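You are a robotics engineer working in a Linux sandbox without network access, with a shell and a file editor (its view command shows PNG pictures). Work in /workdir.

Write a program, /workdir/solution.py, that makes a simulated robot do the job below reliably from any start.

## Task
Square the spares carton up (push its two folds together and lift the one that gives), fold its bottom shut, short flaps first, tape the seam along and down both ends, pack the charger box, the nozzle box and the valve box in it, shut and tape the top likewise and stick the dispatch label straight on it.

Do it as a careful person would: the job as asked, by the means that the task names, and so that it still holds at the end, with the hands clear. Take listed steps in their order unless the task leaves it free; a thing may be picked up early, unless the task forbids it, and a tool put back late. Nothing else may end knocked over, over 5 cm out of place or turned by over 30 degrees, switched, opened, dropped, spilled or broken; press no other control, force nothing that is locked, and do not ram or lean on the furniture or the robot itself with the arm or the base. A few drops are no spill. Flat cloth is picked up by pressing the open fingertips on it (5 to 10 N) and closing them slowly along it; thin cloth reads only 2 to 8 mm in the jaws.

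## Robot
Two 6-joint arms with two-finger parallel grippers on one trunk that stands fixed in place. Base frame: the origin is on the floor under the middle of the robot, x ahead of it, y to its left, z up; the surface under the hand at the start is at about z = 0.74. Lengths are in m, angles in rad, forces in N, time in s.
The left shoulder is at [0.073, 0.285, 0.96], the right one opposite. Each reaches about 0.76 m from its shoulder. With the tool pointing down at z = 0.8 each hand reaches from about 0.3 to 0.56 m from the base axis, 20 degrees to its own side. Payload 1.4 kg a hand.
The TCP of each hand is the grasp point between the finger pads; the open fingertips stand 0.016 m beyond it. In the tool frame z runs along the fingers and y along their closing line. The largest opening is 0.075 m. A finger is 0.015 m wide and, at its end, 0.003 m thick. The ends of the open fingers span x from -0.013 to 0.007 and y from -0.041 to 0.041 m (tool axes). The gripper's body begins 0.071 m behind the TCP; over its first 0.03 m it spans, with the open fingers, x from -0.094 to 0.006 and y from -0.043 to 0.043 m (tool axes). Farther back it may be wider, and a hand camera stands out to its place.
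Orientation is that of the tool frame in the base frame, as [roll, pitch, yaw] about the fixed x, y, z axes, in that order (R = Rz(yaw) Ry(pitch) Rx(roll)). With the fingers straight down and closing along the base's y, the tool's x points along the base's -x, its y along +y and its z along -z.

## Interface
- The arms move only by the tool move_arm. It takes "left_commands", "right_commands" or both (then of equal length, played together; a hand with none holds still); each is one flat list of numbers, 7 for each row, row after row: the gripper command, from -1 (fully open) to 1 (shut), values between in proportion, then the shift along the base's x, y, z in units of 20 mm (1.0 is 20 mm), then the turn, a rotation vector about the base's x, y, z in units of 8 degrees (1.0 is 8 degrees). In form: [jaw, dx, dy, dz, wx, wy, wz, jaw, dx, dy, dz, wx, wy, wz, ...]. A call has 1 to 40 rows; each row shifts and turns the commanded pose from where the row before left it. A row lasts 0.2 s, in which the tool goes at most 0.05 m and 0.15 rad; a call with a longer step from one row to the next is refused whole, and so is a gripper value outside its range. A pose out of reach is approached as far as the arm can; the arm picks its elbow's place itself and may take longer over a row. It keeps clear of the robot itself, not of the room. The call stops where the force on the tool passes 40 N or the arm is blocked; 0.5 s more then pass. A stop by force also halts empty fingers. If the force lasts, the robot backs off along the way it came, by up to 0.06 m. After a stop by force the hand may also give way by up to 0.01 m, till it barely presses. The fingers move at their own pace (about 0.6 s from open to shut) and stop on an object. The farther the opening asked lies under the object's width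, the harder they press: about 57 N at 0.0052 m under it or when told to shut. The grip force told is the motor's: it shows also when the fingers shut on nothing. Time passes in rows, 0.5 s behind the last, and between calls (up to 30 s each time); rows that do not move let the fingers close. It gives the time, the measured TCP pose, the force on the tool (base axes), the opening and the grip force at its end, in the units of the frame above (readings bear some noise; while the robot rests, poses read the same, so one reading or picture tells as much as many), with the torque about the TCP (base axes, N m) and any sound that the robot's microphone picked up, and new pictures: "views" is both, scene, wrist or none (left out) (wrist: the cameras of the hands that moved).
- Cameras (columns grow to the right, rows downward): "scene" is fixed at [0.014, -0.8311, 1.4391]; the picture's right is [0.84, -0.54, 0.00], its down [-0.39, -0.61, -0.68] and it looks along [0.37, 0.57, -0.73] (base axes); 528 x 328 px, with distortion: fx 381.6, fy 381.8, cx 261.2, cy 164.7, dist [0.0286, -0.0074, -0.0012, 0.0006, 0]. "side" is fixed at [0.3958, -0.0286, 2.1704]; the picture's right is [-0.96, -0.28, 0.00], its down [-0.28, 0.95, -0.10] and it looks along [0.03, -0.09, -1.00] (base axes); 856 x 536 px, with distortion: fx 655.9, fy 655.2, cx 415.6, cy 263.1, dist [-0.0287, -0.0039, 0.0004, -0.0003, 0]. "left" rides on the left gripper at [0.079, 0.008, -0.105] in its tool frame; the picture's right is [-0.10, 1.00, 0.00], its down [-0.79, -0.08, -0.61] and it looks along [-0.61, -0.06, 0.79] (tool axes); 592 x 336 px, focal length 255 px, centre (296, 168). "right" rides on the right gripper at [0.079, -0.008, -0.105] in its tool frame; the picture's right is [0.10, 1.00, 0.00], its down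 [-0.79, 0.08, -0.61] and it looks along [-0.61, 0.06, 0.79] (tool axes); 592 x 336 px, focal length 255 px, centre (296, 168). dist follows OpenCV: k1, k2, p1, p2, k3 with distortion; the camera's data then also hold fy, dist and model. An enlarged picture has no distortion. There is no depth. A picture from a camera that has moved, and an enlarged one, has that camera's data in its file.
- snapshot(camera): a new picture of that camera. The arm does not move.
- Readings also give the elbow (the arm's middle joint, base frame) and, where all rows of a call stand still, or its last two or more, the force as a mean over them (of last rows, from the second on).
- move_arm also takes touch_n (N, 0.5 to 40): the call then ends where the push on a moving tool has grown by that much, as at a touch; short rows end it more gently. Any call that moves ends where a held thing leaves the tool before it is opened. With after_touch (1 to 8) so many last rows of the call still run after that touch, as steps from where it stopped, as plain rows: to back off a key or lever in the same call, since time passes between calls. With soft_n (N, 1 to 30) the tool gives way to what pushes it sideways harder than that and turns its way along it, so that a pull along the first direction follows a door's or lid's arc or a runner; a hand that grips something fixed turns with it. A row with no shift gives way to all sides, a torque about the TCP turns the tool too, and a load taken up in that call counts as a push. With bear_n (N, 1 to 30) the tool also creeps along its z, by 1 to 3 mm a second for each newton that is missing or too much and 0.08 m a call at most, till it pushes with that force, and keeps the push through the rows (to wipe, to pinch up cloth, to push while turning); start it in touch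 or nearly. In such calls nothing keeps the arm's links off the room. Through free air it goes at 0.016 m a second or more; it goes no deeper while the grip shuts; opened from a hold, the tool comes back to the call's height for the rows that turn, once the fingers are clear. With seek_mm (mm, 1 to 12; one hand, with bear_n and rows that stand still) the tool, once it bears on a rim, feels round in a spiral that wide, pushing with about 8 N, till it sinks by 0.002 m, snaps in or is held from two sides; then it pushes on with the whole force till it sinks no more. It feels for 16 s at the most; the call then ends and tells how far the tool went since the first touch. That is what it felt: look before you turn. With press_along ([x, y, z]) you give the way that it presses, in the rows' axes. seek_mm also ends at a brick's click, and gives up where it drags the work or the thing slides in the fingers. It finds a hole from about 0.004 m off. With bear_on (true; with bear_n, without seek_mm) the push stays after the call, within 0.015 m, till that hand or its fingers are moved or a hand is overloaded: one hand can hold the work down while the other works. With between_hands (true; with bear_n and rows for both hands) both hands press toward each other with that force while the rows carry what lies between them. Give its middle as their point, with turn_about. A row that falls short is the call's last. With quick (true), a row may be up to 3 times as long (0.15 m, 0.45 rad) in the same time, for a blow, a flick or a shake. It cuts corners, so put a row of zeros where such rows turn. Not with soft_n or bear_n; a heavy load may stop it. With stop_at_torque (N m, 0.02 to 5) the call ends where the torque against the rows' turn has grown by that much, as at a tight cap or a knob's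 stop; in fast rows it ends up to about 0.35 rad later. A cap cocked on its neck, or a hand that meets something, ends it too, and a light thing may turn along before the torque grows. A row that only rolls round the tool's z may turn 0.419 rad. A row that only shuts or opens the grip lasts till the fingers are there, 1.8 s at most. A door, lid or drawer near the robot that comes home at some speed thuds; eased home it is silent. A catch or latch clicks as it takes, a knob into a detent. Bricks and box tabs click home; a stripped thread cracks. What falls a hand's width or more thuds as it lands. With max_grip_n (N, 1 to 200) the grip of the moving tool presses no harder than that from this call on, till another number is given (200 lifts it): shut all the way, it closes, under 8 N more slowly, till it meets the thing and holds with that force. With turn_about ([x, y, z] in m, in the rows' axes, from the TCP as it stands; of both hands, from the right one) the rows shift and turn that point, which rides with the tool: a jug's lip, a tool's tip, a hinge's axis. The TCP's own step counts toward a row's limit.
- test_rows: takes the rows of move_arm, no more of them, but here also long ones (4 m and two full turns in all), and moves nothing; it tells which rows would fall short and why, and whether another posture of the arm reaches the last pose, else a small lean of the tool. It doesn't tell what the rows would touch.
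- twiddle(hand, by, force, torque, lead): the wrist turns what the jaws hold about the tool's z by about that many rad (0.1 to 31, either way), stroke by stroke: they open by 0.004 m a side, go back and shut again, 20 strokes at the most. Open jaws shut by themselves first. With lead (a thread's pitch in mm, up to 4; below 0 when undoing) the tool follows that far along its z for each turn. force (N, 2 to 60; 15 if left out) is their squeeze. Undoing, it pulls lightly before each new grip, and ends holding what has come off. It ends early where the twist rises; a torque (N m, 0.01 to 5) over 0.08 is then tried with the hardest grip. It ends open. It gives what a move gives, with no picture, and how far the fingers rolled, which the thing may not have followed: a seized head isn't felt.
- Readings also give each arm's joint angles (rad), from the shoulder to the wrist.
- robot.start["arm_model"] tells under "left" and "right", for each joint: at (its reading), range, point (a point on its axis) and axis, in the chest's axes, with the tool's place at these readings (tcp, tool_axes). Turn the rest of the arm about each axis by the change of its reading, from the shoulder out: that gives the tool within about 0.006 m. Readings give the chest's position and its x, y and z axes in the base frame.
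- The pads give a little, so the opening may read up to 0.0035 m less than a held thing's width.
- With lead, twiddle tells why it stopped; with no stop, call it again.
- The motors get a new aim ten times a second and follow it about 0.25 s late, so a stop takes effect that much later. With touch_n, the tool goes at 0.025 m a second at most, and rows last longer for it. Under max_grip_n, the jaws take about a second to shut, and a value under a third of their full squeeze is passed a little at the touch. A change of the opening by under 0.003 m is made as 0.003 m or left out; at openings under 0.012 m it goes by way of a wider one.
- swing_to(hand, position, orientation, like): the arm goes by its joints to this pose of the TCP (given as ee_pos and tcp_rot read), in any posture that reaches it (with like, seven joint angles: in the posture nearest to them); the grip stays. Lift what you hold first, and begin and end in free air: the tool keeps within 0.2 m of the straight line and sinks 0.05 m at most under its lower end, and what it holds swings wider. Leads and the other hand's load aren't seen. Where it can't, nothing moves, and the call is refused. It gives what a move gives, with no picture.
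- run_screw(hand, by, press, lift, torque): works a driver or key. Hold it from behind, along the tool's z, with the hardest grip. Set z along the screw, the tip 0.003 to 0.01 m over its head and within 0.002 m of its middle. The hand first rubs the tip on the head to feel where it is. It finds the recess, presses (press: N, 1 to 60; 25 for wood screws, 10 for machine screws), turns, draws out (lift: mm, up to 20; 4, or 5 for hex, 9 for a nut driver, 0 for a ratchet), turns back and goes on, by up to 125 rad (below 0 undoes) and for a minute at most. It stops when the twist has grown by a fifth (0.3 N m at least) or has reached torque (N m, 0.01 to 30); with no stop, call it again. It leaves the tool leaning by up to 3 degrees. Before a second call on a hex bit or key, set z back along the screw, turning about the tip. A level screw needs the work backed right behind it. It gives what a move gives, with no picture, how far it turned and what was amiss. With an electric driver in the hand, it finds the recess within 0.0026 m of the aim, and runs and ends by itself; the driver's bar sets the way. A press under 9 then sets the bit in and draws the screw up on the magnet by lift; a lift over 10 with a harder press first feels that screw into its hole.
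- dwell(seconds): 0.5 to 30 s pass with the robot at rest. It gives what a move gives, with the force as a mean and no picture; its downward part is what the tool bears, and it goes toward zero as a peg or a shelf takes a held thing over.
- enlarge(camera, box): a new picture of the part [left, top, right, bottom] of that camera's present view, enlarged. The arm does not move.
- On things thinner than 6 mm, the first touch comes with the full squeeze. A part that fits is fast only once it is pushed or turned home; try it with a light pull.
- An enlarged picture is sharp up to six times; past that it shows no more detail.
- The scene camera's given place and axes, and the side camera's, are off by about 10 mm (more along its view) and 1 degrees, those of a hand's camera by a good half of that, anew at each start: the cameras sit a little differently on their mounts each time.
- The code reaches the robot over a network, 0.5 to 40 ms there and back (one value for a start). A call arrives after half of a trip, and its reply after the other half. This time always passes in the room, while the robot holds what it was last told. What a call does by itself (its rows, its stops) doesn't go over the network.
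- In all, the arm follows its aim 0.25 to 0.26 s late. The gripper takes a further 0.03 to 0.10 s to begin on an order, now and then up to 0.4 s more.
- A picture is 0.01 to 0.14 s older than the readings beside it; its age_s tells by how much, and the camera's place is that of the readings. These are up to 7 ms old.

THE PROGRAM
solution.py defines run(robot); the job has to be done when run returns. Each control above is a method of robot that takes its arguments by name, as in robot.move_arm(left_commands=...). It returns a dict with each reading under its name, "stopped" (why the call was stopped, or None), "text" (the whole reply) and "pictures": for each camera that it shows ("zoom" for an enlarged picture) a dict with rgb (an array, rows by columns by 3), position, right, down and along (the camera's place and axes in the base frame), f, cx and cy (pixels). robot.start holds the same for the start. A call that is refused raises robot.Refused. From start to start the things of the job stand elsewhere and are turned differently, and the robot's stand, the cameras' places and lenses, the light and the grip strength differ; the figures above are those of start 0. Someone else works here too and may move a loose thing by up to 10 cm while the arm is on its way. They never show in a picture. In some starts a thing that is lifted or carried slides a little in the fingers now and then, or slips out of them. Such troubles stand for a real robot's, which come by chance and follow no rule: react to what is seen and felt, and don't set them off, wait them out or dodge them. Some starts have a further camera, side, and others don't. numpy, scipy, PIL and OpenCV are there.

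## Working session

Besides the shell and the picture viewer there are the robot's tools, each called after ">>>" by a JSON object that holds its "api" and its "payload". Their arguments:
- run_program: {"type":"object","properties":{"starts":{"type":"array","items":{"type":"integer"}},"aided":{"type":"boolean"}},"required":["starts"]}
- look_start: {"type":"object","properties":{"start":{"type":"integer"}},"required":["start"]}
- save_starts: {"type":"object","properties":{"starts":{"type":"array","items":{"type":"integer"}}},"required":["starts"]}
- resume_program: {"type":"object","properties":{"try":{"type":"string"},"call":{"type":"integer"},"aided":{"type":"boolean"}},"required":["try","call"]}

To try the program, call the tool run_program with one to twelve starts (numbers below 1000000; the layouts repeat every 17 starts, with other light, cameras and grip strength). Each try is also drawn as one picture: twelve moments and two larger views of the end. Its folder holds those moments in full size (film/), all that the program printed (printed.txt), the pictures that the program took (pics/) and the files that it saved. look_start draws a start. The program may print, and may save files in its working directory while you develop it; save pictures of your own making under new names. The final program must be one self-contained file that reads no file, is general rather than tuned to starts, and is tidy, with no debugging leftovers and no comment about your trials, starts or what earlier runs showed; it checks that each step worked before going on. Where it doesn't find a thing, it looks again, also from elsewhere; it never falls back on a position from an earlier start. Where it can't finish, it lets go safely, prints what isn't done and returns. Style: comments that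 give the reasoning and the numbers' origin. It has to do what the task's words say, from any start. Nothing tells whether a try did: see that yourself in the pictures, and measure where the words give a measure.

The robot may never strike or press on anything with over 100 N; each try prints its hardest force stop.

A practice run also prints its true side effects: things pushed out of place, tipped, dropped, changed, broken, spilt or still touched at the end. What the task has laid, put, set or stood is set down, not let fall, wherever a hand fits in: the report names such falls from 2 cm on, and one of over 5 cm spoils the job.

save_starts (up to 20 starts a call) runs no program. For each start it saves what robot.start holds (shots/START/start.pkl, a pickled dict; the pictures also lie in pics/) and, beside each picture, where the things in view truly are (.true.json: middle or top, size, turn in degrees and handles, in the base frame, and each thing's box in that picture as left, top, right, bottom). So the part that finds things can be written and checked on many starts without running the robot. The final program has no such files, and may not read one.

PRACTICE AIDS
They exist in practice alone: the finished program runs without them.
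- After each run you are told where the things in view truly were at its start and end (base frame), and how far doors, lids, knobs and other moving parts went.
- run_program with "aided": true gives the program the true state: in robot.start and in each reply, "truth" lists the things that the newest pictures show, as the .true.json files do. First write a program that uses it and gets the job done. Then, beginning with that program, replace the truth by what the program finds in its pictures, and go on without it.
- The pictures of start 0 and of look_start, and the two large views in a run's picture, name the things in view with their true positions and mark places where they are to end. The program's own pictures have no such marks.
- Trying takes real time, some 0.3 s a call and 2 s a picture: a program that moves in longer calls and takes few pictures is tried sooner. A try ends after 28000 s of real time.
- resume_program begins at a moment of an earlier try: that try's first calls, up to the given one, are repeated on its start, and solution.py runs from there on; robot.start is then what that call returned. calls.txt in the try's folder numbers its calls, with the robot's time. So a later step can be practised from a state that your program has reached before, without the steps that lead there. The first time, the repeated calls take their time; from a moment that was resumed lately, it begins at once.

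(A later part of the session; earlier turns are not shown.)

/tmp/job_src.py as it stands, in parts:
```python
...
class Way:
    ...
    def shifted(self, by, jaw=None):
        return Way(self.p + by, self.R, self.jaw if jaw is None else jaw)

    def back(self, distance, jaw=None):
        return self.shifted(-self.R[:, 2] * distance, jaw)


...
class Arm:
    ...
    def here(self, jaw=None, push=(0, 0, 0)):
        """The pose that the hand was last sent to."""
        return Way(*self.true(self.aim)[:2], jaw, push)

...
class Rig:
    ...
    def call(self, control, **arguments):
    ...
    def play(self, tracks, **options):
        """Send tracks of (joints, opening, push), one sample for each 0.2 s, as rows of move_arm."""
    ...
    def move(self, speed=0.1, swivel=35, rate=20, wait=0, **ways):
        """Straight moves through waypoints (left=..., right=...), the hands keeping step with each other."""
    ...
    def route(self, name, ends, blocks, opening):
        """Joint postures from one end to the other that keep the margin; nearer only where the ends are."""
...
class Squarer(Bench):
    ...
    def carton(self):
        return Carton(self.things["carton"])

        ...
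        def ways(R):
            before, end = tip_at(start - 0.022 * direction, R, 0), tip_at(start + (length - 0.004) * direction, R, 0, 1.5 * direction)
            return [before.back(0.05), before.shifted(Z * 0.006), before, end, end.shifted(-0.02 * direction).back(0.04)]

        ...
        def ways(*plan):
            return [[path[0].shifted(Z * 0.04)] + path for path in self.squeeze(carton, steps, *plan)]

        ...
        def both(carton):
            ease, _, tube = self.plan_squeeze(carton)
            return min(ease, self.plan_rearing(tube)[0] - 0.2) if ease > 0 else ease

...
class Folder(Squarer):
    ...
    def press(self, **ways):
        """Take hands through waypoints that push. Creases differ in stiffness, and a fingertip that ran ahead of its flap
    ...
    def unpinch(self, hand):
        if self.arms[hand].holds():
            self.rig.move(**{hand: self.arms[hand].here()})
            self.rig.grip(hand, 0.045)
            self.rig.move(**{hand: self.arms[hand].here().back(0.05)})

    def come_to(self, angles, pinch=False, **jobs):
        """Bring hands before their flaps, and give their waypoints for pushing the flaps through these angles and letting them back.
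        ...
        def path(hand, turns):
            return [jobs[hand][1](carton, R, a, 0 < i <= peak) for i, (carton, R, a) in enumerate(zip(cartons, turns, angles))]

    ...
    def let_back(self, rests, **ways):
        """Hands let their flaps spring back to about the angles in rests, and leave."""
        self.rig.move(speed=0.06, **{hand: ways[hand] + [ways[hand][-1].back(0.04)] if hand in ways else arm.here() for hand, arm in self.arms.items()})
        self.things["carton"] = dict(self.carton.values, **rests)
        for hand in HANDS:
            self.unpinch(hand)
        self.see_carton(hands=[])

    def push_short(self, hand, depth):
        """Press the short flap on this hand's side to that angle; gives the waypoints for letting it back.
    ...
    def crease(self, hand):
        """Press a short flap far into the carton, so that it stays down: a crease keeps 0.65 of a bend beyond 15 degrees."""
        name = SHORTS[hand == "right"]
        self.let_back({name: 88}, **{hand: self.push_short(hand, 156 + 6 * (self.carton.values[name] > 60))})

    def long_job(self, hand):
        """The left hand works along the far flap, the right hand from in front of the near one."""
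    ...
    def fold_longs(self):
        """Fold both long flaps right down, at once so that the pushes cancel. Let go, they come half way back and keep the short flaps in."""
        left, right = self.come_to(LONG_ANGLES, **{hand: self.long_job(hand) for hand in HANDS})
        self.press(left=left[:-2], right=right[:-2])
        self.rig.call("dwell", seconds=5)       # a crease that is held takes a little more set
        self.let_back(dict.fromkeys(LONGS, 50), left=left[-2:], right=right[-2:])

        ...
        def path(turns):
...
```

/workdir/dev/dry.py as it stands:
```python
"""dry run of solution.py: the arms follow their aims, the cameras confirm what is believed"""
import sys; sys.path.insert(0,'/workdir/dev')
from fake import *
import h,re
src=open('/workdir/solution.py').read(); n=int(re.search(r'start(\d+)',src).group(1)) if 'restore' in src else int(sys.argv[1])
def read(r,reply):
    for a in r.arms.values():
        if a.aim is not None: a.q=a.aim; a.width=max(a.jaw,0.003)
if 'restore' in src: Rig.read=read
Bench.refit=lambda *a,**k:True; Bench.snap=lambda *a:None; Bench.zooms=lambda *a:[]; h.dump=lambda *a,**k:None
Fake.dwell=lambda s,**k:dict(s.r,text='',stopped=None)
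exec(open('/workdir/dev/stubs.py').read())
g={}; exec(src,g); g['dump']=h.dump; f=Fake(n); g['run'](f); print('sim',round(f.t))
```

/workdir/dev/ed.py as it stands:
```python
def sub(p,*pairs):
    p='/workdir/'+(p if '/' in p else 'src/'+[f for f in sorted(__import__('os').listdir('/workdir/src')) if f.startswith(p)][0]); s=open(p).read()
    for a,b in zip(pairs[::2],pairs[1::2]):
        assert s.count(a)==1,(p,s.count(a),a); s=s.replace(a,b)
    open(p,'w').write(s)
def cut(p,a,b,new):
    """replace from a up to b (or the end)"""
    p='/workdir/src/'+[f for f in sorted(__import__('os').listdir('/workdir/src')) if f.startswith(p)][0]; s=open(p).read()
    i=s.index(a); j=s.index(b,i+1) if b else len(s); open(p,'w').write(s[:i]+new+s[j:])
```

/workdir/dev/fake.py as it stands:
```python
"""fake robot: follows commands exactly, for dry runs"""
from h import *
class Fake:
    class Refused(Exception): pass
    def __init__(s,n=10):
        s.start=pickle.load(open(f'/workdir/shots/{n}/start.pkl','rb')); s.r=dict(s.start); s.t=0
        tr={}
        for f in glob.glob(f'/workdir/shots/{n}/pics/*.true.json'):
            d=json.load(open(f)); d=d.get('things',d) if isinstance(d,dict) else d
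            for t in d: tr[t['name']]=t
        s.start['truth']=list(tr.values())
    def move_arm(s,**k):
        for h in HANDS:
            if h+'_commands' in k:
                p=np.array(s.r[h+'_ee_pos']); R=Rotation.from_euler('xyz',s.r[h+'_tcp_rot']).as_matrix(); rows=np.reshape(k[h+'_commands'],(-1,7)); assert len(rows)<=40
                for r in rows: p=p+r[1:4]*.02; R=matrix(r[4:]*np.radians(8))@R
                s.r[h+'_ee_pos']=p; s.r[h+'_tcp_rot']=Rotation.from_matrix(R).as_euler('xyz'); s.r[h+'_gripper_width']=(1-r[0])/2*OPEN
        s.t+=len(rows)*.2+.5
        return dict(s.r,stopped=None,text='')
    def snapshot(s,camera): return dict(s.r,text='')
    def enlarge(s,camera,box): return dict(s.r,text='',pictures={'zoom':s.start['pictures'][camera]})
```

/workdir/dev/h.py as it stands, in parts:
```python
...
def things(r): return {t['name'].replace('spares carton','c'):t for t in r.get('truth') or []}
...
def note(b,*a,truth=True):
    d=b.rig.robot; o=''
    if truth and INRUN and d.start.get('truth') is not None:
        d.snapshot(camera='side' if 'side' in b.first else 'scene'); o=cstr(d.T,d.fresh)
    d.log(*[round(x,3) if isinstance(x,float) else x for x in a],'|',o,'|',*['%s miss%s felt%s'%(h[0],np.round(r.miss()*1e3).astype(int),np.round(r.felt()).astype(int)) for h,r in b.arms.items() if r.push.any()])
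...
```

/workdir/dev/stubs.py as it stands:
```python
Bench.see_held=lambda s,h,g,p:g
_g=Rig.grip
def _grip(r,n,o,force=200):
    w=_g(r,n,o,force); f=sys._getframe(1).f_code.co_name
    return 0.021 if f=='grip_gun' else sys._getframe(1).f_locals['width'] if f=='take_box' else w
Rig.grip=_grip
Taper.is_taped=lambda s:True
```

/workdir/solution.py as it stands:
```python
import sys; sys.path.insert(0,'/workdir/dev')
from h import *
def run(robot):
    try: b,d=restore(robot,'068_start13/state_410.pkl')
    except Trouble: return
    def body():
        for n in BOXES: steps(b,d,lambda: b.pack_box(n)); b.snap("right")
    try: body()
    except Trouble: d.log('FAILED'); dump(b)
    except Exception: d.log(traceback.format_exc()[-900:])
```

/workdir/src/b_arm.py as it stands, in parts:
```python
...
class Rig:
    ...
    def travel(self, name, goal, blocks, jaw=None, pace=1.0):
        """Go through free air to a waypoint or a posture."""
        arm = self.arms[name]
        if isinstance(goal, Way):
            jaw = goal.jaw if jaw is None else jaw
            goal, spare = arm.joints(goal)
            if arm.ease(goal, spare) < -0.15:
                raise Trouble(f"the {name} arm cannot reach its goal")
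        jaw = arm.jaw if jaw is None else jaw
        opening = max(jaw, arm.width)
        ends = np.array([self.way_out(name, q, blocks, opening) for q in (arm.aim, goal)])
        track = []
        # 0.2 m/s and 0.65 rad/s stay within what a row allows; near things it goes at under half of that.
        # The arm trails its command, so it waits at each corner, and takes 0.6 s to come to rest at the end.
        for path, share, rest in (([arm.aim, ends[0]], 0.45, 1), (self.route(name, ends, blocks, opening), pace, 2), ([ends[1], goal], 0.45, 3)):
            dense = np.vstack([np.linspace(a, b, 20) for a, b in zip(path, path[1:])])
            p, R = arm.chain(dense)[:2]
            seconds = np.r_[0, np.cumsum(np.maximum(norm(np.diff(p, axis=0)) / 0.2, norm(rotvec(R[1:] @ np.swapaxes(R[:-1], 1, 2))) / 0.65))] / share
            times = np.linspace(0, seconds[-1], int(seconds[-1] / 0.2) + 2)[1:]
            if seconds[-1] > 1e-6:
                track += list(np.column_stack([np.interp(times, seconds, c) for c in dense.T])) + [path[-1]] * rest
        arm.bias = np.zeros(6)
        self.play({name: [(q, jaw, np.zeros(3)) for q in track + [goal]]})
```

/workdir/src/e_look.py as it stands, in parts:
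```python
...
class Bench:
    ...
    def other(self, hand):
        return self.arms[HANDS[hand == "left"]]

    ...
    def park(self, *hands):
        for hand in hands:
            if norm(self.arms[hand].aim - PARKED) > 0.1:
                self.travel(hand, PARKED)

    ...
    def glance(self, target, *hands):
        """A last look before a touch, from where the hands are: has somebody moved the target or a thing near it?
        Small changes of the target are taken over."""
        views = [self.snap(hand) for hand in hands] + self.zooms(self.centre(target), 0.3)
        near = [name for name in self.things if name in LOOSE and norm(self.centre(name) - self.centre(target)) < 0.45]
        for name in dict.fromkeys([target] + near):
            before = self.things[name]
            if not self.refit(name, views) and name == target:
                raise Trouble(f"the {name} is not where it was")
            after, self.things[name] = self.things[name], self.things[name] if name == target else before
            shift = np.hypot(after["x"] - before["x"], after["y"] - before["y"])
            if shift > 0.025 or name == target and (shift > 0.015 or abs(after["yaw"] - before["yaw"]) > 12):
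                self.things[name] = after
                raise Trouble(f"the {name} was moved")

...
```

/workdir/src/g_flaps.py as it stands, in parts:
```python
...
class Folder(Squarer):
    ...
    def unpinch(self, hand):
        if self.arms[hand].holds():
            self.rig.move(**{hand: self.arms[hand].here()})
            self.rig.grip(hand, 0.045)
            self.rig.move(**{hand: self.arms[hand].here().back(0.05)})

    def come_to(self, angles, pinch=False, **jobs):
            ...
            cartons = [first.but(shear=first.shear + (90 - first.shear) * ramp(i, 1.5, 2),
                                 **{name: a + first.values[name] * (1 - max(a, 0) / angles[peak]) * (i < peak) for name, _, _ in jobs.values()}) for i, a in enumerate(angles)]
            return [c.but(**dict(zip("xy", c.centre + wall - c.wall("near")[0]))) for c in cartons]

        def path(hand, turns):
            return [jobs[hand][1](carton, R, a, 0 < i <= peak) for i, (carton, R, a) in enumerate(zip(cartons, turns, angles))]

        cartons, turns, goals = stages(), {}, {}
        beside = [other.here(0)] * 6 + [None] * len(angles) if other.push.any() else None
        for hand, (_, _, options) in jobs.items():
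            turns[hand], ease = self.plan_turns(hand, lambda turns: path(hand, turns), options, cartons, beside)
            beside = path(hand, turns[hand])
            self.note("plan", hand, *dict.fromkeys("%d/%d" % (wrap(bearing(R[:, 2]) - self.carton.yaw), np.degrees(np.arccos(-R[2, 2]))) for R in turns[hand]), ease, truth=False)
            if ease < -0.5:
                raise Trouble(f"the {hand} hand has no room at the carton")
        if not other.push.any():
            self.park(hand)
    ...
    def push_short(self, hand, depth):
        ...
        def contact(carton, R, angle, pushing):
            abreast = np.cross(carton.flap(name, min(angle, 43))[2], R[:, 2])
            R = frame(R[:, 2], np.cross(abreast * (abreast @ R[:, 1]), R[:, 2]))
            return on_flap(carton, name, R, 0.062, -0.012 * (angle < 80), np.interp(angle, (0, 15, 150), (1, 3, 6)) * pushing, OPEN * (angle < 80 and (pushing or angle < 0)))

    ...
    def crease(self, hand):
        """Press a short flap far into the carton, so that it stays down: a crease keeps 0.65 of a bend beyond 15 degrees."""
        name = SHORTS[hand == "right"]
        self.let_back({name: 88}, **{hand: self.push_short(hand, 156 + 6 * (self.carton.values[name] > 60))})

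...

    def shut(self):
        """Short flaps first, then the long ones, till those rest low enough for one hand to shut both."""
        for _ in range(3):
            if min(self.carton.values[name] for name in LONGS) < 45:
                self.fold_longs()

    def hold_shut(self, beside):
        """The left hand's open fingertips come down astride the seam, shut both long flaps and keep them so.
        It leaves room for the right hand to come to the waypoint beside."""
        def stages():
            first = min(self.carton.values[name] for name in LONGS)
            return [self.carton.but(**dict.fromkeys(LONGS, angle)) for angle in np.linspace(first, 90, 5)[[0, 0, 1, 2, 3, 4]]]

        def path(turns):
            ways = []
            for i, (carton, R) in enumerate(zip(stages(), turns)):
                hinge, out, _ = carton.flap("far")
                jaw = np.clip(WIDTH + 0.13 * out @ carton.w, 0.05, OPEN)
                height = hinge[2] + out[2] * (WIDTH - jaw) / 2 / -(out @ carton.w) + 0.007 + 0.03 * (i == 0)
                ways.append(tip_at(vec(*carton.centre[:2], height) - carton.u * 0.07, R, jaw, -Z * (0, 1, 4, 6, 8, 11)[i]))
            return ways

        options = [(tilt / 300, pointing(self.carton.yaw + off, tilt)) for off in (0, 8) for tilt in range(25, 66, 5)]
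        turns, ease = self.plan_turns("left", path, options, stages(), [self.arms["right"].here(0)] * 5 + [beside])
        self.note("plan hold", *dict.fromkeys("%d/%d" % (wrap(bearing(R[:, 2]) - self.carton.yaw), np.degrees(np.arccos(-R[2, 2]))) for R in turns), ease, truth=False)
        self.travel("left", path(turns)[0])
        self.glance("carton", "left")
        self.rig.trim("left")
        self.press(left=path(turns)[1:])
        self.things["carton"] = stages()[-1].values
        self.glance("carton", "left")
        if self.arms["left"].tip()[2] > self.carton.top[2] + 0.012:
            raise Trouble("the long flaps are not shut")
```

```bash
cd /workdir && cat dev/ed.py && python - <<'E'
import sys; sys.path.insert(0,'dev')
from ed import *
cut('g','    def shut(self):','    def hold_shut','''    def latch(self):
        """With boxes under it, the right short flap cannot be creased. It is held down till the far flap has come over it."""
        right = self.arms["right"]
        self.push_short("right", 92)
        self.unpinch("left")
        (ways,) = self.come_to(LONG_ANGLES, left=self.long_job("left"))
        self.press(left=ways[:5])
        self.rig.move(speed=0.06, right=[right.here(), right.here().back(0.1).shifted(-0.02 * self.carton.w)])
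        self.note("right off")
        self.press(left=ways[5:-2])
        self.let_back({"far": 50, "right end": 88}, left=ways[-2:])

    def shut(self):
        """Short flaps first, then the long ones, till those rest low enough for one hand to shut both."""
        # Long flaps jam on a short one that stands up by over 5 degrees.
        for hand in ("left", "left", "right") if self.packed else ("right", "left") * 2:
            if self.carton.values[SHORTS[hand == "right"]] < 86.5 and self.carton.values["far"] < 30:
                self.latch() if self.packed and hand == "right" else self.crease(hand)
        for _ in range(3):
            if min(self.carton.values[name] for name in LONGS) < 45:
                self.fold_longs()

''')
sub('g','-0.012 * (angle < 80), np.interp','-0.012 * (angle < 80) - 0.03 * (angle > 60 and depth < 100), np.interp')
E
dev/R 069_start13/state_533 'steps(b,d,lambda:b.crease("left"),"latch")' && python dev/dry.py 2>&1 | grep -v '\. |' | cut -c1-200
```

```text
def sub(p,*pairs):
    p='/workdir/'+(p if '/' in p else 'src/'+[f for f in sorted(__import__('os').listdir('/workdir/src')) if f.startswith(p)][0]); s=open(p).read()
    for a,b in zip(pairs[::2],pairs[1::2]):
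        assert s.count(a)==1,(p,s.count(a),a); s=s.replace(a,b)
    open(p,'w').write(s)
def cut(p,a,b,new):
    """replace from a up to b (or the end)"""
    p='/workdir/src/'+[f for f in sorted(__import__('os').listdir('/workdir/src')) if f.startswith(p)][0]; s=open(p).read()
    i=s.index(a); j=s.index(b,i+1) if b else len(s); open(p,'w').write(s[:i]+new+s[j:])
[533 0s] plan left 0/32 0/24 0/15 0.766 |  |
[533 0s] pinch [0.09, 0, -1] 1.0 |  |
[558 0s] DONE 
[558 0s] plan right 65/0 -180/7 -180/15 166/24 166/41 161/33 0.673 |  |
[559 0s] pinch [-0.06, 30, -1] 1.0 |  |
[576 0s] plan left 8/50 0.673 |  | r miss[0 0 0] felt[ 0  0 -5]
[585 0s] right off |  | l miss[0 0 0] felt[-2 -1 -2]
[595 0s] trouble: the right arm cannot reach [ 0.4  -0.4   0.97] ['latch:1727', 'let_back:1672', 'unpinch:1622', 'move:402']
[595 0s] cpu 3
[595 0s] FAILED
sim 85
```

>>> {"api": "resume_program", "payload": {"try": "069_start13", "call": 533, "aided": true}}

```text
start 13: the program ran to its end; ended at 744 s after 87 calls; force stops 0; side effects: spares carton right top is still touched; picture: runs/070_start13/film.png
truly, at the start (base frame, m): spares carton middle [0.416, -0.183, 0.742], turned -78.0 degrees; charger box middle [0.542, 0.272, 0.76], turned 33.0 degrees; spares carton inside top [0.373, -0.193, 0.828], turned -78.0 degrees; nozzle box middle [0.34, 0.076, 0.756], turned -5.0 degrees; valve box middle [0.349, 0.194, 0.758], turned 171.0 degrees; dispatch label middle [0.598, 0.122, 0.815], turned -84.0 degrees; spares carton left bottom flap middle [0.321, -0.168, 0.749], turned to 0.0 degrees (shut 90.0, open 0.0); spares carton front bottom flap middle [0.325, -0.203, 0.742], turned to 0.0 degrees (shut 90.0, open 0.0); spares carton left wall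 middle [0.409, -0.149, 0.749], turned to 2.0 degrees (shut 90.0, open 0.0); spares carton left top flap middle [0.497, -0.13, 0.749], turned to 0.0 degrees (shut 90.0, open 0.0); spares carton back bottom flap middle [0.36, -0.369, 0.752], turned to 0.0 degrees (shut 90.0, open 0.0); spares carton front top flap middle [0.508, -0.164, 0.742], turned to 0.0 degrees (shut 90.0, open 0.0); spares carton back wall middle [0.452, -0.349, 0.752], turned to 178.0 degrees (shut 90.0, open 0.0); spares carton right bottom flap middle [0.371, -0.403, 0.745], turned to -0.0 degrees (shut 90.0, open 0.0); spares carton right wall middle [0.459, -0.384, 0.745], turned to 2.0 degrees (shut 90.0, open 0.0); spares carton back top flap middle [0.543, -0.33, 0.752], turned to 0.0 degrees (shut 90.0, open 0.0)
truly, at the end (base frame, m): spares carton middle [0.509, -0.183, 0.792], turned -76.0 degrees; charger box middle [0.393, -0.251, 0.767], turned -70.0 degrees; spares carton inside top [0.425, -0.205, 0.748], turned -76.0 degrees; nozzle box middle [0.466, -0.22, 0.762], turned -72.0 degrees; valve box middle [0.411, -0.273, 0.805], turned 17.0 degrees; dispatch label middle [0.598, 0.122, 0.815], turned -84.0 degrees; spares carton right top flap middle [0.444, -0.282, 0.838], turned to 91.7 degrees (shut 90.0, open 0.0); spares carton right wall middle [0.456, -0.324, 0.792], turned to 89.2 degrees (shut 90.0, open 0.0); spares carton back top flap middle [0.341, -0.229, 0.886], turned to -0.8 degrees (shut 90.0, open 0.0); spares carton right bottom flap middle [0.444, -0.282, 0.745], turned to 89.7 degrees (shut 90.0, open 0.0); spares carton back wall middle [0.342, -0.229, 0.792], turned to 90.8 degrees (shut 90.0, open 0.0); spares carton front top flap middle [0.513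, -0.182, 0.886], turned to -4.7 degrees (shut 90.0, open 0.0); spares carton back bottom flap middle [0.383, -0.218, 0.742], turned to 90.0 degrees (shut 90.0, open 0.0); spares carton left top flap middle [0.406, -0.129, 0.845], turned to 82.7 degrees (shut 90.0, open 0.0); spares carton front bottom flap middle [0.467, -0.194, 0.742], turned to 90.0 degrees (shut 90.0, open 0.0); spares carton left bottom flap middle [0.406, -0.129, 0.745], turned to 89.7 degrees (shut 90.0, open 0.0)
truly, parts that move: spares carton left bottom flap turns from 90 (shut) to 0 (open) degrees: 0 at the start, 0 to 89.9 on the way, 89.7 at the end; spares carton front bottom flap turns from 90 (shut) to 0 (open) degrees: 0 at the start, 0 to 90.2 on the way, 90 at the end; spares carton left wall turns from 90 (shut) to 0 (open) degrees: 2 at the start, 2 to 89.2 on the way, 89.2 at the end; spares carton left top flap turns from 90 (shut) to 0 (open) degrees: 0 at the start, 0 to 149.5 on the way, 82.7 at the end; spares carton back bottom flap turns from 90 (shut) to 0 (open) degrees: 0 at the start, 0 to 90.1 on the way, 90 at the end; spares carton front top flap turns from 90 (shut) to 0 (open) degrees: 0 at the start, -4.7 to 0 on the way, -4.7 at the end; spares carton back wall turns from 90 (shut) to 0 (open) degrees: 178 at the start, 90.8 to 178 on the way, 90.8 at the end; spares carton right bottom flap turns from 90 (shut) to 0 (open) degrees: -0 at the start, -0 to 89.9 on the way, 89.7 at the end
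```

```bash
cd /workdir && dev/T . 50
```

```text
== 070_start13
533 plan left 0/32 0/24 0/15 0.766 | |
533 pinch [0.09, 0, -1] 1.0 | |
539 glance carton -2 0 near -1 far -2 x 0.405 y -0.215 yaw -65 shear 89 sealed 1 (0.48 192) | sh 89 b 90,90,-,90 wall(0.488,-0.177,0.792) yaw -66
 sh 89 b 90,90,-,90 wall(0.488,-0.177,0.792) yaw -66 | l [1 -5 4] [0 0 0] r [-2 2 -8] [-1 0 5]
 sh 89 b 90,90,-,90 t 7.1,-1.6,-4.7,1 wall(0.488,-0.177,0.792) yaw -66 | l [-1 0 0] [1 -1 0] r [-2 2 -8] [-1 0 5]
 sh 89 b 90,90,-,90 t 12,-1.6,-4.7,1 wall(0.488,-0.177,0.792) yaw -66 | l [-3 6 -4] [1 -3 -1] r [-2 3 -8] [-1 1 5]
 sh 89 b 90,90,-,90 t 25,-1.6,-4.7,1 wall(0.488,-0.177,0.792) yaw -66 | l [-4 6 -6] [2 -5 -2] r [-3 4 -8] [-2 3 5]
 sh 89 b 90,90,-,90 t 38,-1.6,-4.7,1 wall(0.488,-0.177,0.792) yaw -66 | l [-5 5 -8] [2 -4 -3] r [-3 4 -8] [-2 3 5]
 sh 89 b 90,-,90,90 t 55,-1.6,-4.7,1 wall(0.488,-0.177,0.792) yaw -66 | l [-4 3 -13] [1 -2 -3] r [-3 4 -8] [-2 3 5]
 sh 89 b 90,-,90,90 t 66,-1.6,-4.7,1 wall(0.488,-0.177,0.792) yaw -66 | l [-6 6 -12] [1 -1 -4] r [-3 3 -8] [-1 1 5]
 sh 89 b 90,-,90,90 t 87,-1.6,-4.7,1 wall(0.488,-0.177,0.792) yaw -66 | l [-9 7 -16] [0 0 -4] r [-1 2 -8] [-1 0 5]
 sh 89 b 90,-,90,90 t 105,-1.6,-4.7,1 wall(0.488,-0.177,0.792) yaw -66 | l [-12 11 -17] [0 1 -3] r [-1 2 -8] [0 -2 5]
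 sh 89 b 90,-,90,90 t 121,-1.6,-4.7,1 wall(0.488,-0.177,0.792) yaw -66 | l [-8 10 -17] [-1 2 0] r [-1 1 -8] [0 -2 5]
 sh 89 b 90,-,90,90 t 136,-1.6,-4.7,1 wall(0.488,-0.177,0.792) yaw -66 | l [-6 6 -18] [-1 3 2] r [-1 1 -8] [0 -3 5]
 sh 89 b 90,-,90,90 t 136,-1.6,-4.7,1 wall(0.488,-0.177,0.792) yaw -66 | l [-2 6 0] [-1 2 -3] r [-1 -1 -8] [1 -3 5]
 sh 89 b 90,-,90,90 t 150,-1.6,-4.7,1 wall(0.488,-0.177,0.792) yaw -66 | l [-3 6 -3] [-2 4 -1] r [-1 -1 -8] [1 -4 5]
582 see_carton carton 80 0 near -2 far -4 x 0.406 y -0.215 yaw -66 shear 90 sealed 1 (0.58 209) | sh 89 b 90,-,90,90 t 83,-1.5,-4.7,1 wall(0.488,-0.177,0.792) yaw -66
582 DONE 
582 plan right 65/0 -180/7 -180/15 166/24 166/41 161/33 0.675 | |
583 pinch [-0.06, 40, -1] 1.0 | |
589 glance carton 78 0 near -1 far -2 x 0.408 y -0.215 yaw -66 shear 90 sealed 1 (0.53 196) | sh 89 b 90,90,-,90 t 83,-1.5,-4.7,1 wall(0.488,-0.177,0.792) yaw -66
589 glance gun x 0.486 y -0.567 yaw 47 (0.65 76) | gun -2,2,1(0.65 76)
 sh 89 b 90,90,-,90 t 83,1.6,-4.7,0 wall(0.489,-0.177,0.792) yaw -66 | l [-3 -4 6] [1 0 -1] r [-5 6 -5] [0 -1 2]
 sh 89 b 90,90,-,90 t 83,4.5,-4.7,0 wall(0.489,-0.177,0.792) yaw -66 | l [-3 -4 6] [1 0 -1] r [2 0 -7] [-1 0 2]
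 sh 89 b 90,90,-,90 t 83,8.5,-4.7,0 wall(0.489,-0.177,0.792) yaw -66 | l [-3 -4 6] [1 -1 -1] r [-1 -6 -2] [-1 2 0]
 sh 89 b 90,90,-,90 t 83,21,-4.7,0 wall(0.489,-0.177,0.792) yaw -66 | l [-2 -4 6] [2 -3 -1] r [0 -6 -9] [-1 3 1]
 sh 89 b 90,90,-,90 t 83,32,-4.7,0 wall(0.489,-0.177,0.792) yaw -66 | l [-2 -4 6] [2 -3 -1] r [-1 -6 -6] [-1 3 0]
 sh 89 b -,90,90,90 t 83,46,-4.7,0 wall(0.489,-0.177,0.792) yaw -66 | l [-2 -4 6] [2 -3 -1] r [0 -6 -10] [-1 3 -1]
 sh 89 b -,90,90,90 t 83,73,-4.7,0 wall(0.489,-0.177,0.792) yaw -66 | l [-3 -4 6] [2 -3 -1] r [3 10 -2] [-1 -2 -5]
 sh 89 b -,90,90,90 t 83,88,-4.7,0 wall(0.489,-0.177,0.792) yaw -66 | l [-3 -4 5] [1 0 -1] r [-5 -11 -16] [1 1 -2]
 sh 89 b -,90,90,90 t 83,92,-4.7,0 wall(0.489,-0.177,0.792) yaw -66 | l [-3 -3 5] [0 0 -1] r [-2 -11 -12] [0 2 -2]
619 plan left 8/50 0.669 | | r [-2 -9 -13] [0 1 -2]
620 trouble: a move was stopped: stopped in row 7 (left hand): the held thing left the tool; the commanded pose is now the ['come_to:1656', 'travel:976', 'travel:519', 'play:378']
620 cpu 8
620 FAILED
```

```bash
cd /workdir && tail -n 32 runs/070_start13/calls.txt | cut -c1-220; ls runs/070_start13
```

```text
589 716.8 s enlarge
590 719.7 s move_arm
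591 720.4 s move_arm
592 722.1 s move_arm
593 723.0 s move_arm
594 723.8 s move_arm
595 723.8 s snapshot
596 724.7 s move_arm
597 724.7 s snapshot
598 725.9 s move_arm
599 725.9 s snapshot
600 726.8 s move_arm
601 727.5 s move_arm
602 727.6 s snapshot
603 728.5 s move_arm
604 728.5 s snapshot
605 729.7 s move_arm
606 729.7 s snapshot
607 731.6 s move_arm
608 732.4 s move_arm
609 733.1 s move_arm
610 733.1 s snapshot
611 734.5 s move_arm
612 735.3 s move_arm
613 736.0 s move_arm
614 736.0 s snapshot
615 736.7 s move_arm
616 736.8 s snapshot
617 737.5 s move_arm
618 739.2 s move_arm
619 740.5 s move_arm
620 743.6 s move_arm
calls.txt
film
film.png
fit_539c.pkl
fit_582c.pkl
fit_589c.pkl
fit_589g.pkl
job_src.txt
joints.pkl
log.txt
pics
printed.txt
solution.py
state_582.pkl
state_620.pkl
```

```bash
cd /workdir && python - <<'E'
import sys; sys.path.insert(0,'dev')
from ed import *
sub('g','self.arms[hand].here().back(0.05)})','self.arms[hand].here().back(0.04).shifted(Z * 0.03)})',
 '''        self.let_back({name: 88}, **{hand: self.push_short(hand, 156 + 6 * (self.carton.values[name] > 60))})''',
 '''        back = self.push_short(hand, 159 + 4 * (self.carton.values[name] > 60))
        self.rig.call("dwell", seconds=3)
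        self.let_back({name: 88}, **{hand: back})''')
sub('b','''        for path, share, rest in (([arm.aim, ends[0]], 0.45, 1), (self.route(name, ends, blocks, opening), pace, 2), ([ends[1], goal], 0.45, 3)):''',
'''        for path, share, rest, width in (([arm.aim, ends[0]], 0.45, 1, arm.jaw), (self.route(name, ends, blocks, opening), pace, 2, jaw), ([ends[1], goal], 0.45, 3, jaw)):''',
'''                track += list(np.column_stack([np.interp(times, seconds, c) for c in dense.T])) + [path[-1]] * rest''',
'''                track += [(q, width) for q in [*np.column_stack([np.interp(times, seconds, c) for c in dense.T]), *[path[-1]] * rest]]''',
'''        self.play({name: [(q, jaw, np.zeros(3)) for q in track + [goal]]})''','''        self.play({name: [(q, width, np.zeros(3)) for q, width in track + [(goal, jaw)]]})''')
E
dev/R 070_start13/state_582 'steps(b,d,lambda:b.crease("left"),"latch","shut")'
```

```text
(no output)
```

>>> {"api": "resume_program", "payload": {"try": "070_start13", "call": 582, "aided": true}}

```text
start 13: the program ran to its end; ended at 799 s after 105 calls; force stops 0; side effects: spares carton right top is still touched; spares carton front top is still touched; picture: runs/071_start13/film.png
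truly, at the start (base frame, m): spares carton middle [0.416, -0.183, 0.742], turned -78.0 degrees; charger box middle [0.542, 0.272, 0.76], turned 33.0 degrees; spares carton inside top [0.373, -0.193, 0.828], turned -78.0 degrees; nozzle box middle [0.34, 0.076, 0.756], turned -5.0 degrees; valve box middle [0.349, 0.194, 0.758], turned 171.0 degrees; dispatch label middle [0.598, 0.122, 0.815], turned -84.0 degrees; spares carton left bottom flap middle [0.321, -0.168, 0.749], turned to 0.0 degrees (shut 90.0, open 0.0); spares carton front bottom flap middle [0.325, -0.203, 0.742], turned to 0.0 degrees (shut 90.0, open 0.0); spares carton left wall middle [0.409, -0.149, 0.749], turned to 2.0 degrees (shut 90.0, open 0.0); spares carton left top flap middle [0.497, -0.13, 0.749], turned to 0.0 degrees (shut 90.0, open 0.0); spares carton back bottom flap middle [0.36, -0.369, 0.752], turned to 0.0 degrees (shut 90.0, open 0.0); spares carton front top flap middle [0.508, -0.164, 0.742], turned to 0.0 degrees (shut 90.0, open 0.0); spares carton back wall middle [0.452, -0.349, 0.752], turned to 178.0 degrees (shut 90.0, open 0.0); spares carton right bottom flap middle [0.371, -0.403, 0.745], turned to -0.0 degrees (shut 90.0, open 0.0); spares carton right wall middle [0.459, -0.384, 0.745], turned to 2.0 degrees (shut 90.0, open 0.0); spares carton back top flap middle [0.543, -0.33, 0.752], turned to 0.0 degrees (shut 90.0, open 0.0)
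truly, at the end (base frame, m): spares carton middle [0.481, -0.173, 0.792], turned -64.0 degrees; charger box middle [0.383, -0.262, 0.767], turned -61.0 degrees; spares carton inside top [0.403, -0.212, 0.748], turned -64.0 degrees; nozzle box middle [0.449, -0.221, 0.763], turned -63.0 degrees; valve box middle [0.404, -0.278, 0.805], turned 28.0 degrees; dispatch label middle [0.598, 0.122, 0.815], turned -84.0 degrees; spares carton right top flap middle [0.438, -0.284, 0.838], turned to 91.0 degrees (shut 90.0, open 0.0); spares carton front top flap middle [0.464, -0.182, 0.882], turned to 25.3 degrees (shut 90.0, open 0.0); spares carton right wall middle [0.458, -0.322, 0.792], turned to 89.2 degrees (shut 90.0, open 0.0); spares carton back top flap middle [0.326, -0.253, 0.886], turned to 0.3 degrees (shut 90.0, open 0.0); spares carton back wall middle [0.326, -0.253, 0.792], turned to 90.8 degrees (shut 90.0, open 0.0); spares carton right bottom flap middle [0.438, -0.284, 0.745], turned to 89.7 degrees (shut 90.0, open 0.0); spares carton left top flap middle [0.369, -0.142, 0.833], turned to 98.6 degrees (shut 90.0, open 0.0); spares carton back bottom flap middle [0.365, -0.234, 0.742], turned to 90.0 degrees (shut 90.0, open 0.0); spares carton front bottom flap middle [0.442, -0.193, 0.742], turned to 90.0 degrees (shut 90.0, open 0.0); spares carton left wall middle [0.349, -0.104, 0.792], turned to 89.2 degrees (shut 90.0, open 0.0)
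truly, parts that move: spares carton left bottom flap turns from 90 (shut) to 0 (open) degrees: 0 at the start, 0 to 89.9 on the way, 89.7 at the end; spares carton front bottom flap turns from 90 (shut) to 0 (open) degrees: 0 at the start, 0 to 90.1 on the way, 90 at the end; spares carton left wall turns from 90 (shut) to 0 (open) degrees: 2 at the start, 2 to 89.2 on the way, 89.2 at the end; spares carton left top flap turns from 90 (shut) to 0 (open) degrees: 0 at the start, 0 to 165.2 on the way, 98.6 at the end; spares carton back bottom flap turns from 90 (shut) to 0 (open) degrees: 0 at the start, 0 to 90.1 on the way, 90 at the end; spares carton front top flap turns from 90 (shut) to 0 (open) degrees: 0 at the start, -4.7 to 25.3 on the way, 25.3 at the end; spares carton back wall turns from 90 (shut) to 0 (open) degrees: 178 at the start, 90.8 to 178 on the way, 90.8 at the end; spares carton right bottom flap turns from 90 (shut) to 0 (open) degrees: -0 at the start, -0 to 89.8 on the way, 89.7 at the end
```

```bash
cd /workdir && dev/T . 70 | sed -E 's/sh [0-9]+ b [-0-9,]+ //; s/wall\(([-0-9.]+),([-0-9.]+),0.79.\)/\1,\2/'
```

```text
== 071_start13
582 plan left 0/32 0/24 0/15 0.342 | |
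583 pinch [0.09, 0, -1] 1.0 | |
589 glance carton 80 0 near -1 far -4 x 0.405 y -0.216 yaw -65 shear 90 sealed 1 (0.55 193) | t 83,-1.5,-4.7,1 0.488,-0.177 yaw -66
 t 83,-2.0,-4.7,1.2 0.488,-0.177 yaw -66 | l [-2 0 -6] [0 0 0] r [-3 4 -9] [-1 -1 6]
 t 86,-2.0,-4.7,1.2 0.488,-0.177 yaw -66 | l [-3 -1 -2] [0 0 -1] r [-3 4 -9] [-1 -1 6]
 t 92,-2.1,-4.7,1.1 0.488,-0.177 yaw -66 | l [-2 1 -3] [0 0 -2] r [-3 3 -9] [-1 -1 6]
 t 102,-2.1,-4.7,1.1 0.488,-0.177 yaw -66 | l [-3 2 -7] [0 0 -1] r [-3 3 -9] [0 -1 6]
 t 105,-2.1,-4.7,1.1 0.488,-0.177 yaw -66 | l [-3 1 -3] [0 0 -1] r [-3 3 -9] [0 -2 6]
 t 111,-2.1,-4.7,1.1 0.488,-0.177 yaw -66 | l [-2 0 -3] [0 1 -1] r [-3 3 -9] [0 -2 6]
 t 117,-2.1,-4.7,1.1 0.488,-0.177 yaw -66 | l [-1 -1 -2] [0 1 -1] r [-3 3 -9] [0 -2 6]
 t 123,-2.1,-4.7,1.1 0.488,-0.177 yaw -66 | l [0 1 -2] [0 1 -2] r [-2 3 -9] [0 -2 6]
 t 136,-2.1,-4.7,1.1 0.488,-0.177 yaw -66 | l [-1 3 -8] [-1 2 0] r [-3 2 -9] [0 -2 5]
 t 136,-2.1,-4.7,1.1 0.488,-0.177 yaw -66 | l [1 0 0] [-1 2 -1] r [-3 2 -9] [0 -3 5]
 t 158,-2.1,-4.7,1.1 0.487,-0.177 yaw -66 | l [-2 7 -19] [-2 3 4] r [-2 2 -9] [0 -3 5]
 t 155,-2.1,-4.7,1.0 0.486,-0.176 yaw -65 | l [-1 5 -2] [-1 2 -1] r [-2 2 -9] [1 -3 5]
 t 164,-2.1,-4.7,1.0 0.485,-0.176 yaw -65 | l [0 3 -18] [-2 4 5] r [-2 2 -9] [1 -3 5]
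632 see_carton carton 96 0 near 0 far -6 x 0.401 y -0.215 yaw -65 shear 90 sealed 1 (0.64 253) | t 99,-1.4,-4.7,1 0.484,-0.175 yaw -65
632 DONE 
632 plan right 64/0 -180/7 -180/15 166/24 166/41 161/33 0.596 | |
633 pinch [-0.06, 40, -1] 1.0 | |
639 glance carton 95 0 near 0 far -6 x 0.402 y -0.215 yaw -65 shear 90 sealed 1 (0.51 195) | t 99,-1.4,-4.7,1 0.484,-0.175 yaw -65
639 glance gun x 0.486 y -0.567 yaw 48 (0.65 76) | gun -2,2,2(0.65 76)
 t 99,1.5,-4.7,0 0.484,-0.175 yaw -64 | l [-2 -1 4] [1 0 -1] r [-6 5 -6] [0 -1 2]
 t 99,5.1,-4.7,0 0.484,-0.175 yaw -64 | l [-2 -1 4] [1 0 -1] r [1 1 -5] [-1 0 2]
 t 99,8.5,-4.7,0 0.483,-0.175 yaw -64 | l [-2 -1 4] [1 -1 -1] r [0 -6 -2] [-1 2 0]
 t 99,22,-4.7,0 0.483,-0.175 yaw -64 | l [-2 -2 5] [2 -3 -1] r [1 -5 -9] [-1 3 2]
 t 99,31,-4.7,0 0.483,-0.175 yaw -64 | l [-2 -2 5] [2 -3 -1] r [1 -7 -6] [-1 3 0]
 t 99,46,-4.7,0 0.483,-0.174 yaw -64 | l [-2 -2 5] [2 -3 -1] r [1 -5 -8] [-1 2 -1]
 t 99,75,-4.7,0 0.483,-0.174 yaw -64 | l [-2 -2 5] [2 -3 -1] r [1 12 -1] [-1 -2 -4]
 t 99,89,-4.7,0 0.483,-0.174 yaw -64 | l [-2 -2 5] [1 0 -1] r [-5 -8 -15] [1 1 0]
 t 99,91,-4.7,0 0.483,-0.174 yaw -64 | l [-2 -2 4] [0 0 -1] r [-3 -6 -10] [0 1 -1]
669 plan left 8/50 0.674 | | r [-2 -4 -10] [0 0 0]
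674 glance carton 96 88 near 0 far -2 x 0.401 y -0.215 yaw -65 shear 90 sealed 1 (0.48 166) | t 99,91,-4.7,0 0.483,-0.174 yaw -64
 t 99,91,-1,0 0.483,-0.174 yaw -64 | l [4 -1 -10] [-3 2 3] r [-2 -4 -10] [0 0 0]
 t 99,91,6.7,0 0.483,-0.174 yaw -64 | l [-2 -2 -10] [-4 1 2] r [-2 -4 -10] [0 0 0]
 t 99,91,13,0 0.483,-0.174 yaw -64 | l [0 -2 -12] [-5 1 2] r [-2 -3 -10] [0 0 0]
 t 99,91,17,0 0.482,-0.174 yaw -64 | l [6 2 -11] [-5 0 1] r [-2 -3 -10] [0 0 0]
 t 99,91,25,0 0.481,-0.173 yaw -64 | l [8 4 -10] [-5 0 0] r [-2 -3 -10] [0 0 0]
687 trouble: the right arm cannot reach [0.4 -0.36 0.94] ['latch:1726', 'move:402']
687 cpu 10
687 FAILED
```

```bash
cd /workdir && python - <<'E'
import sys; sys.path.insert(0,'dev')
from ed import *
sub('g','159 + 4 * (self.carton.values[name] > 60)','156 + 2 * (self.carton.values[name] > 60)',
'''        right = self.arms["right"]
        self.push_short("right", 92)''','''        self.push_short("right", 92)''',
'''        self.press(left=ways[:5])
        self.rig.move(speed=0.06, right=[right.here(), right.here().back(0.1).shifted(-0.02 * self.carton.w)])
        self.note("right off")
        self.press(left=ways[5:-2])
''','''        self.press(left=ways[:7])
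        self.things["carton"] = dict(self.carton.values, far=LONG_ANGLES[7])
        self.park("right")
        self.note("right off")
        self.press(left=ways[7:-2])
''','[other.here(0)] * 6 +','[other.here(0)] * 8 +')
sub('e','if shift > 0.025 or name == target and (shift > 0.015 or abs(after["yaw"] - before["yaw"]) > 12):',
 'if shift > 0.015 or abs(after["yaw"] - before["yaw"]) > 12 if name == target else shift > 0.03 and after.count > 50:')
E
sed -n '/def glance/,/def see_held/p' src/e_look.py; grep -n "class Fit" -A14 src/c_vision.py
dev/R 071_start13/state_632 'steps(b,d,"latch","shut","seal")'
```

```text
    def glance(self, target, *hands):
        """A last look before a touch, from where the hands are: has somebody moved the target or a thing near it?
        Small changes of the target are taken over."""
        views = [self.snap(hand) for hand in hands] + self.zooms(self.centre(target), 0.3)
        near = [name for name in self.things if name in LOOSE and norm(self.centre(name) - self.centre(target)) < 0.45]
        for name in dict.fromkeys([target] + near):
            before = self.things[name]
            if not self.refit(name, views) and name == target:
                raise Trouble(f"the {name} is not where it was")
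            after, self.things[name] = self.things[name], self.things[name] if name == target else before
            shift = np.hypot(after["x"] - before["x"], after["y"] - before["y"])
            if shift > 0.015 or abs(after["yaw"] - before["yaw"]) > 12 if name == target else shift > 0.03 and after.count > 50:
                self.things[name] = after
                raise Trouble(f"the {name} was moved")

    def see_held(self, hand, grasp, parts):
149:class Fit(dict):
150-    """Fitted values by name. Of the outline's points, seen are in view and count lie on an edge; support is their share."""
151-    support, count, seen = 0.0, 0, 0
152-
153-    def merit(self):
154-        return self.support * min(self.count, 150)
155-
156-
157-def fit(views, model, guess, spread, reaches=(0.02, 0.012, 0.006, 0.004, 0.003)):
158-    """Fit the values named in spread so that the outlines of model(values) lie on edges in all views.
159-    A camera's name among them stands for that camera's errors. Each round seeks edges within its reach (m)."""
160-    sizes = [np.size(s) for s in spread.values()]
161-    names, scale = np.repeat(list(spread), sizes), np.hstack(list(spread.values()))
162-
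163-    def unpack(x):
```

>>> {"api": "resume_program", "payload": {"try": "071_start13", "call": 632, "aided": true}}

```text
start 13: the program ran to its end; ended at 789 s after 42 calls; force stops 0; side effects: spares carton right top is still touched; picture: runs/072_start13/film.png
truly, at the start (base frame, m): spares carton middle [0.416, -0.183, 0.742], turned -78.0 degrees; charger box middle [0.542, 0.272, 0.76], turned 33.0 degrees; spares carton inside top [0.373, -0.193, 0.828], turned -78.0 degrees; nozzle box middle [0.34, 0.076, 0.756], turned -5.0 degrees; valve box middle [0.349, 0.194, 0.758], turned 171.0 degrees; dispatch label middle [0.598, 0.122, 0.815], turned -84.0 degrees; spares carton left bottom flap middle [0.321, -0.168, 0.749], turned to 0.0 degrees (shut 90.0, open 0.0); spares carton front bottom flap middle [0.325, -0.203, 0.742], turned to 0.0 degrees (shut 90.0, open 0.0); spares carton left wall middle [0.409, -0.149, 0.749], turned to 2.0 degrees (shut 90.0, open 0.0); spares carton left top flap middle [0.497, -0.13, 0.749], turned to 0.0 degrees (shut 90.0, open 0.0); spares carton back bottom flap middle [0.36, -0.369, 0.752], turned to 0.0 degrees (shut 90.0, open 0.0); spares carton front top flap middle [0.508, -0.164, 0.742], turned to 0.0 degrees (shut 90.0, open 0.0); spares carton back wall middle [0.452, -0.349, 0.752], turned to 178.0 degrees (shut 90.0, open 0.0); spares carton right bottom flap middle [0.371, -0.403, 0.745], turned to -0.0 degrees (shut 90.0, open 0.0); spares carton right wall middle [0.459, -0.384, 0.745], turned to 2.0 degrees (shut 90.0, open 0.0); spares carton back top flap middle [0.543, -0.33, 0.752], turned to 0.0 degrees (shut 90.0, open 0.0)
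truly, at the end (base frame, m): spares carton middle [0.483, -0.175, 0.792], turned -64.0 degrees; charger box middle [0.384, -0.262, 0.767], turned -61.0 degrees; spares carton inside top [0.405, -0.212, 0.748], turned -64.0 degrees; nozzle box middle [0.451, -0.222, 0.762], turned -64.0 degrees; valve box middle [0.405, -0.278, 0.805], turned 27.0 degrees; dispatch label middle [0.598, 0.122, 0.815], turned -84.0 degrees; spares carton right top flap middle [0.439, -0.284, 0.837], turned to 92.9 degrees (shut 90.0, open 0.0); spares carton front top flap middle [0.486, -0.173, 0.886], turned to -4.7 degrees (shut 90.0, open 0.0); spares carton right wall middle [0.458, -0.323, 0.792], turned to 89.2 degrees (shut 90.0, open 0.0); spares carton back top flap middle [0.328, -0.252, 0.886], turned to 0.6 degrees (shut 90.0, open 0.0); spares carton back wall middle [0.328, -0.252, 0.792], turned to 90.8 degrees (shut 90.0, open 0.0); spares carton right bottom flap middle [0.439, -0.284, 0.745], turned to 89.7 degrees (shut 90.0, open 0.0); spares carton back bottom flap middle [0.367, -0.233, 0.742], turned to 90.0 degrees (shut 90.0, open 0.0); spares carton front bottom flap middle [0.444, -0.193, 0.742], turned to 90.0 degrees (shut 90.0, open 0.0); spares carton left top flap middle [0.371, -0.142, 0.833], turned to 98.7 degrees (shut 90.0, open 0.0); spares carton left bottom flap middle [0.372, -0.142, 0.745], turned to 89.7 degrees (shut 90.0, open 0.0)
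truly, parts that move: spares carton left bottom flap turns from 90 (shut) to 0 (open) degrees: 0 at the start, 0 to 89.8 on the way, 89.7 at the end; spares carton front bottom flap turns from 90 (shut) to 0 (open) degrees: 0 at the start, 0 to 90 on the way, 90 at the end; spares carton left wall turns from 90 (shut) to 0 (open) degrees: 2 at the start, 2 to 89.2 on the way, 89.2 at the end; spares carton left top flap turns from 90 (shut) to 0 (open) degrees: 0 at the start, 0 to 165.2 on the way, 98.7 at the end; spares carton back bottom flap turns from 90 (shut) to 0 (open) degrees: 0 at the start, 0 to 90 on the way, 90 at the end; spares carton front top flap turns from 90 (shut) to 0 (open) degrees: 0 at the start, -4.7 to 0 on the way, -4.7 at the end; spares carton back wall turns from 90 (shut) to 0 (open) degrees: 178 at the start, 90.8 to 178 on the way, 90.8 at the end; spares carton right bottom flap turns from 90 (shut) to 0 (open) degrees: -0 at the start, -0 to 89.7 on the way, 89.7 at the end
```

```bash
cd /workdir && cat > dev/U <<'E'
#!/bin/bash
/workdir/dev/T ${1:-.} ${2:-60} ${3:-220} | sed -E 's/sh [0-9]+ b [-0-9,.]+ t /t /; s/wall\(([-0-9.]+),([-0-9.]+),0.79.\)/\1,\2/'
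E
chmod +x dev/U; dev/U . 200 | tail -n +14
```

```text
 t 99,93,-4.7,1 0.483,-0.175 yaw -64 | l [-2 -1 4] [0 0 -1] r [-4 -5 -12] [0 0 0]
669 plan left 8/49 0.673 | | r [-4 -4 -12] [0 0 0]
674 glance carton NOT FOUND | t 99,93,-4.7,1 0.483,-0.175 yaw -64
674 trouble: the carton is not where it was ['latch:1723', 'come_to:1657', 'glance:1211']
674 cpu 5
674 FAILED
```

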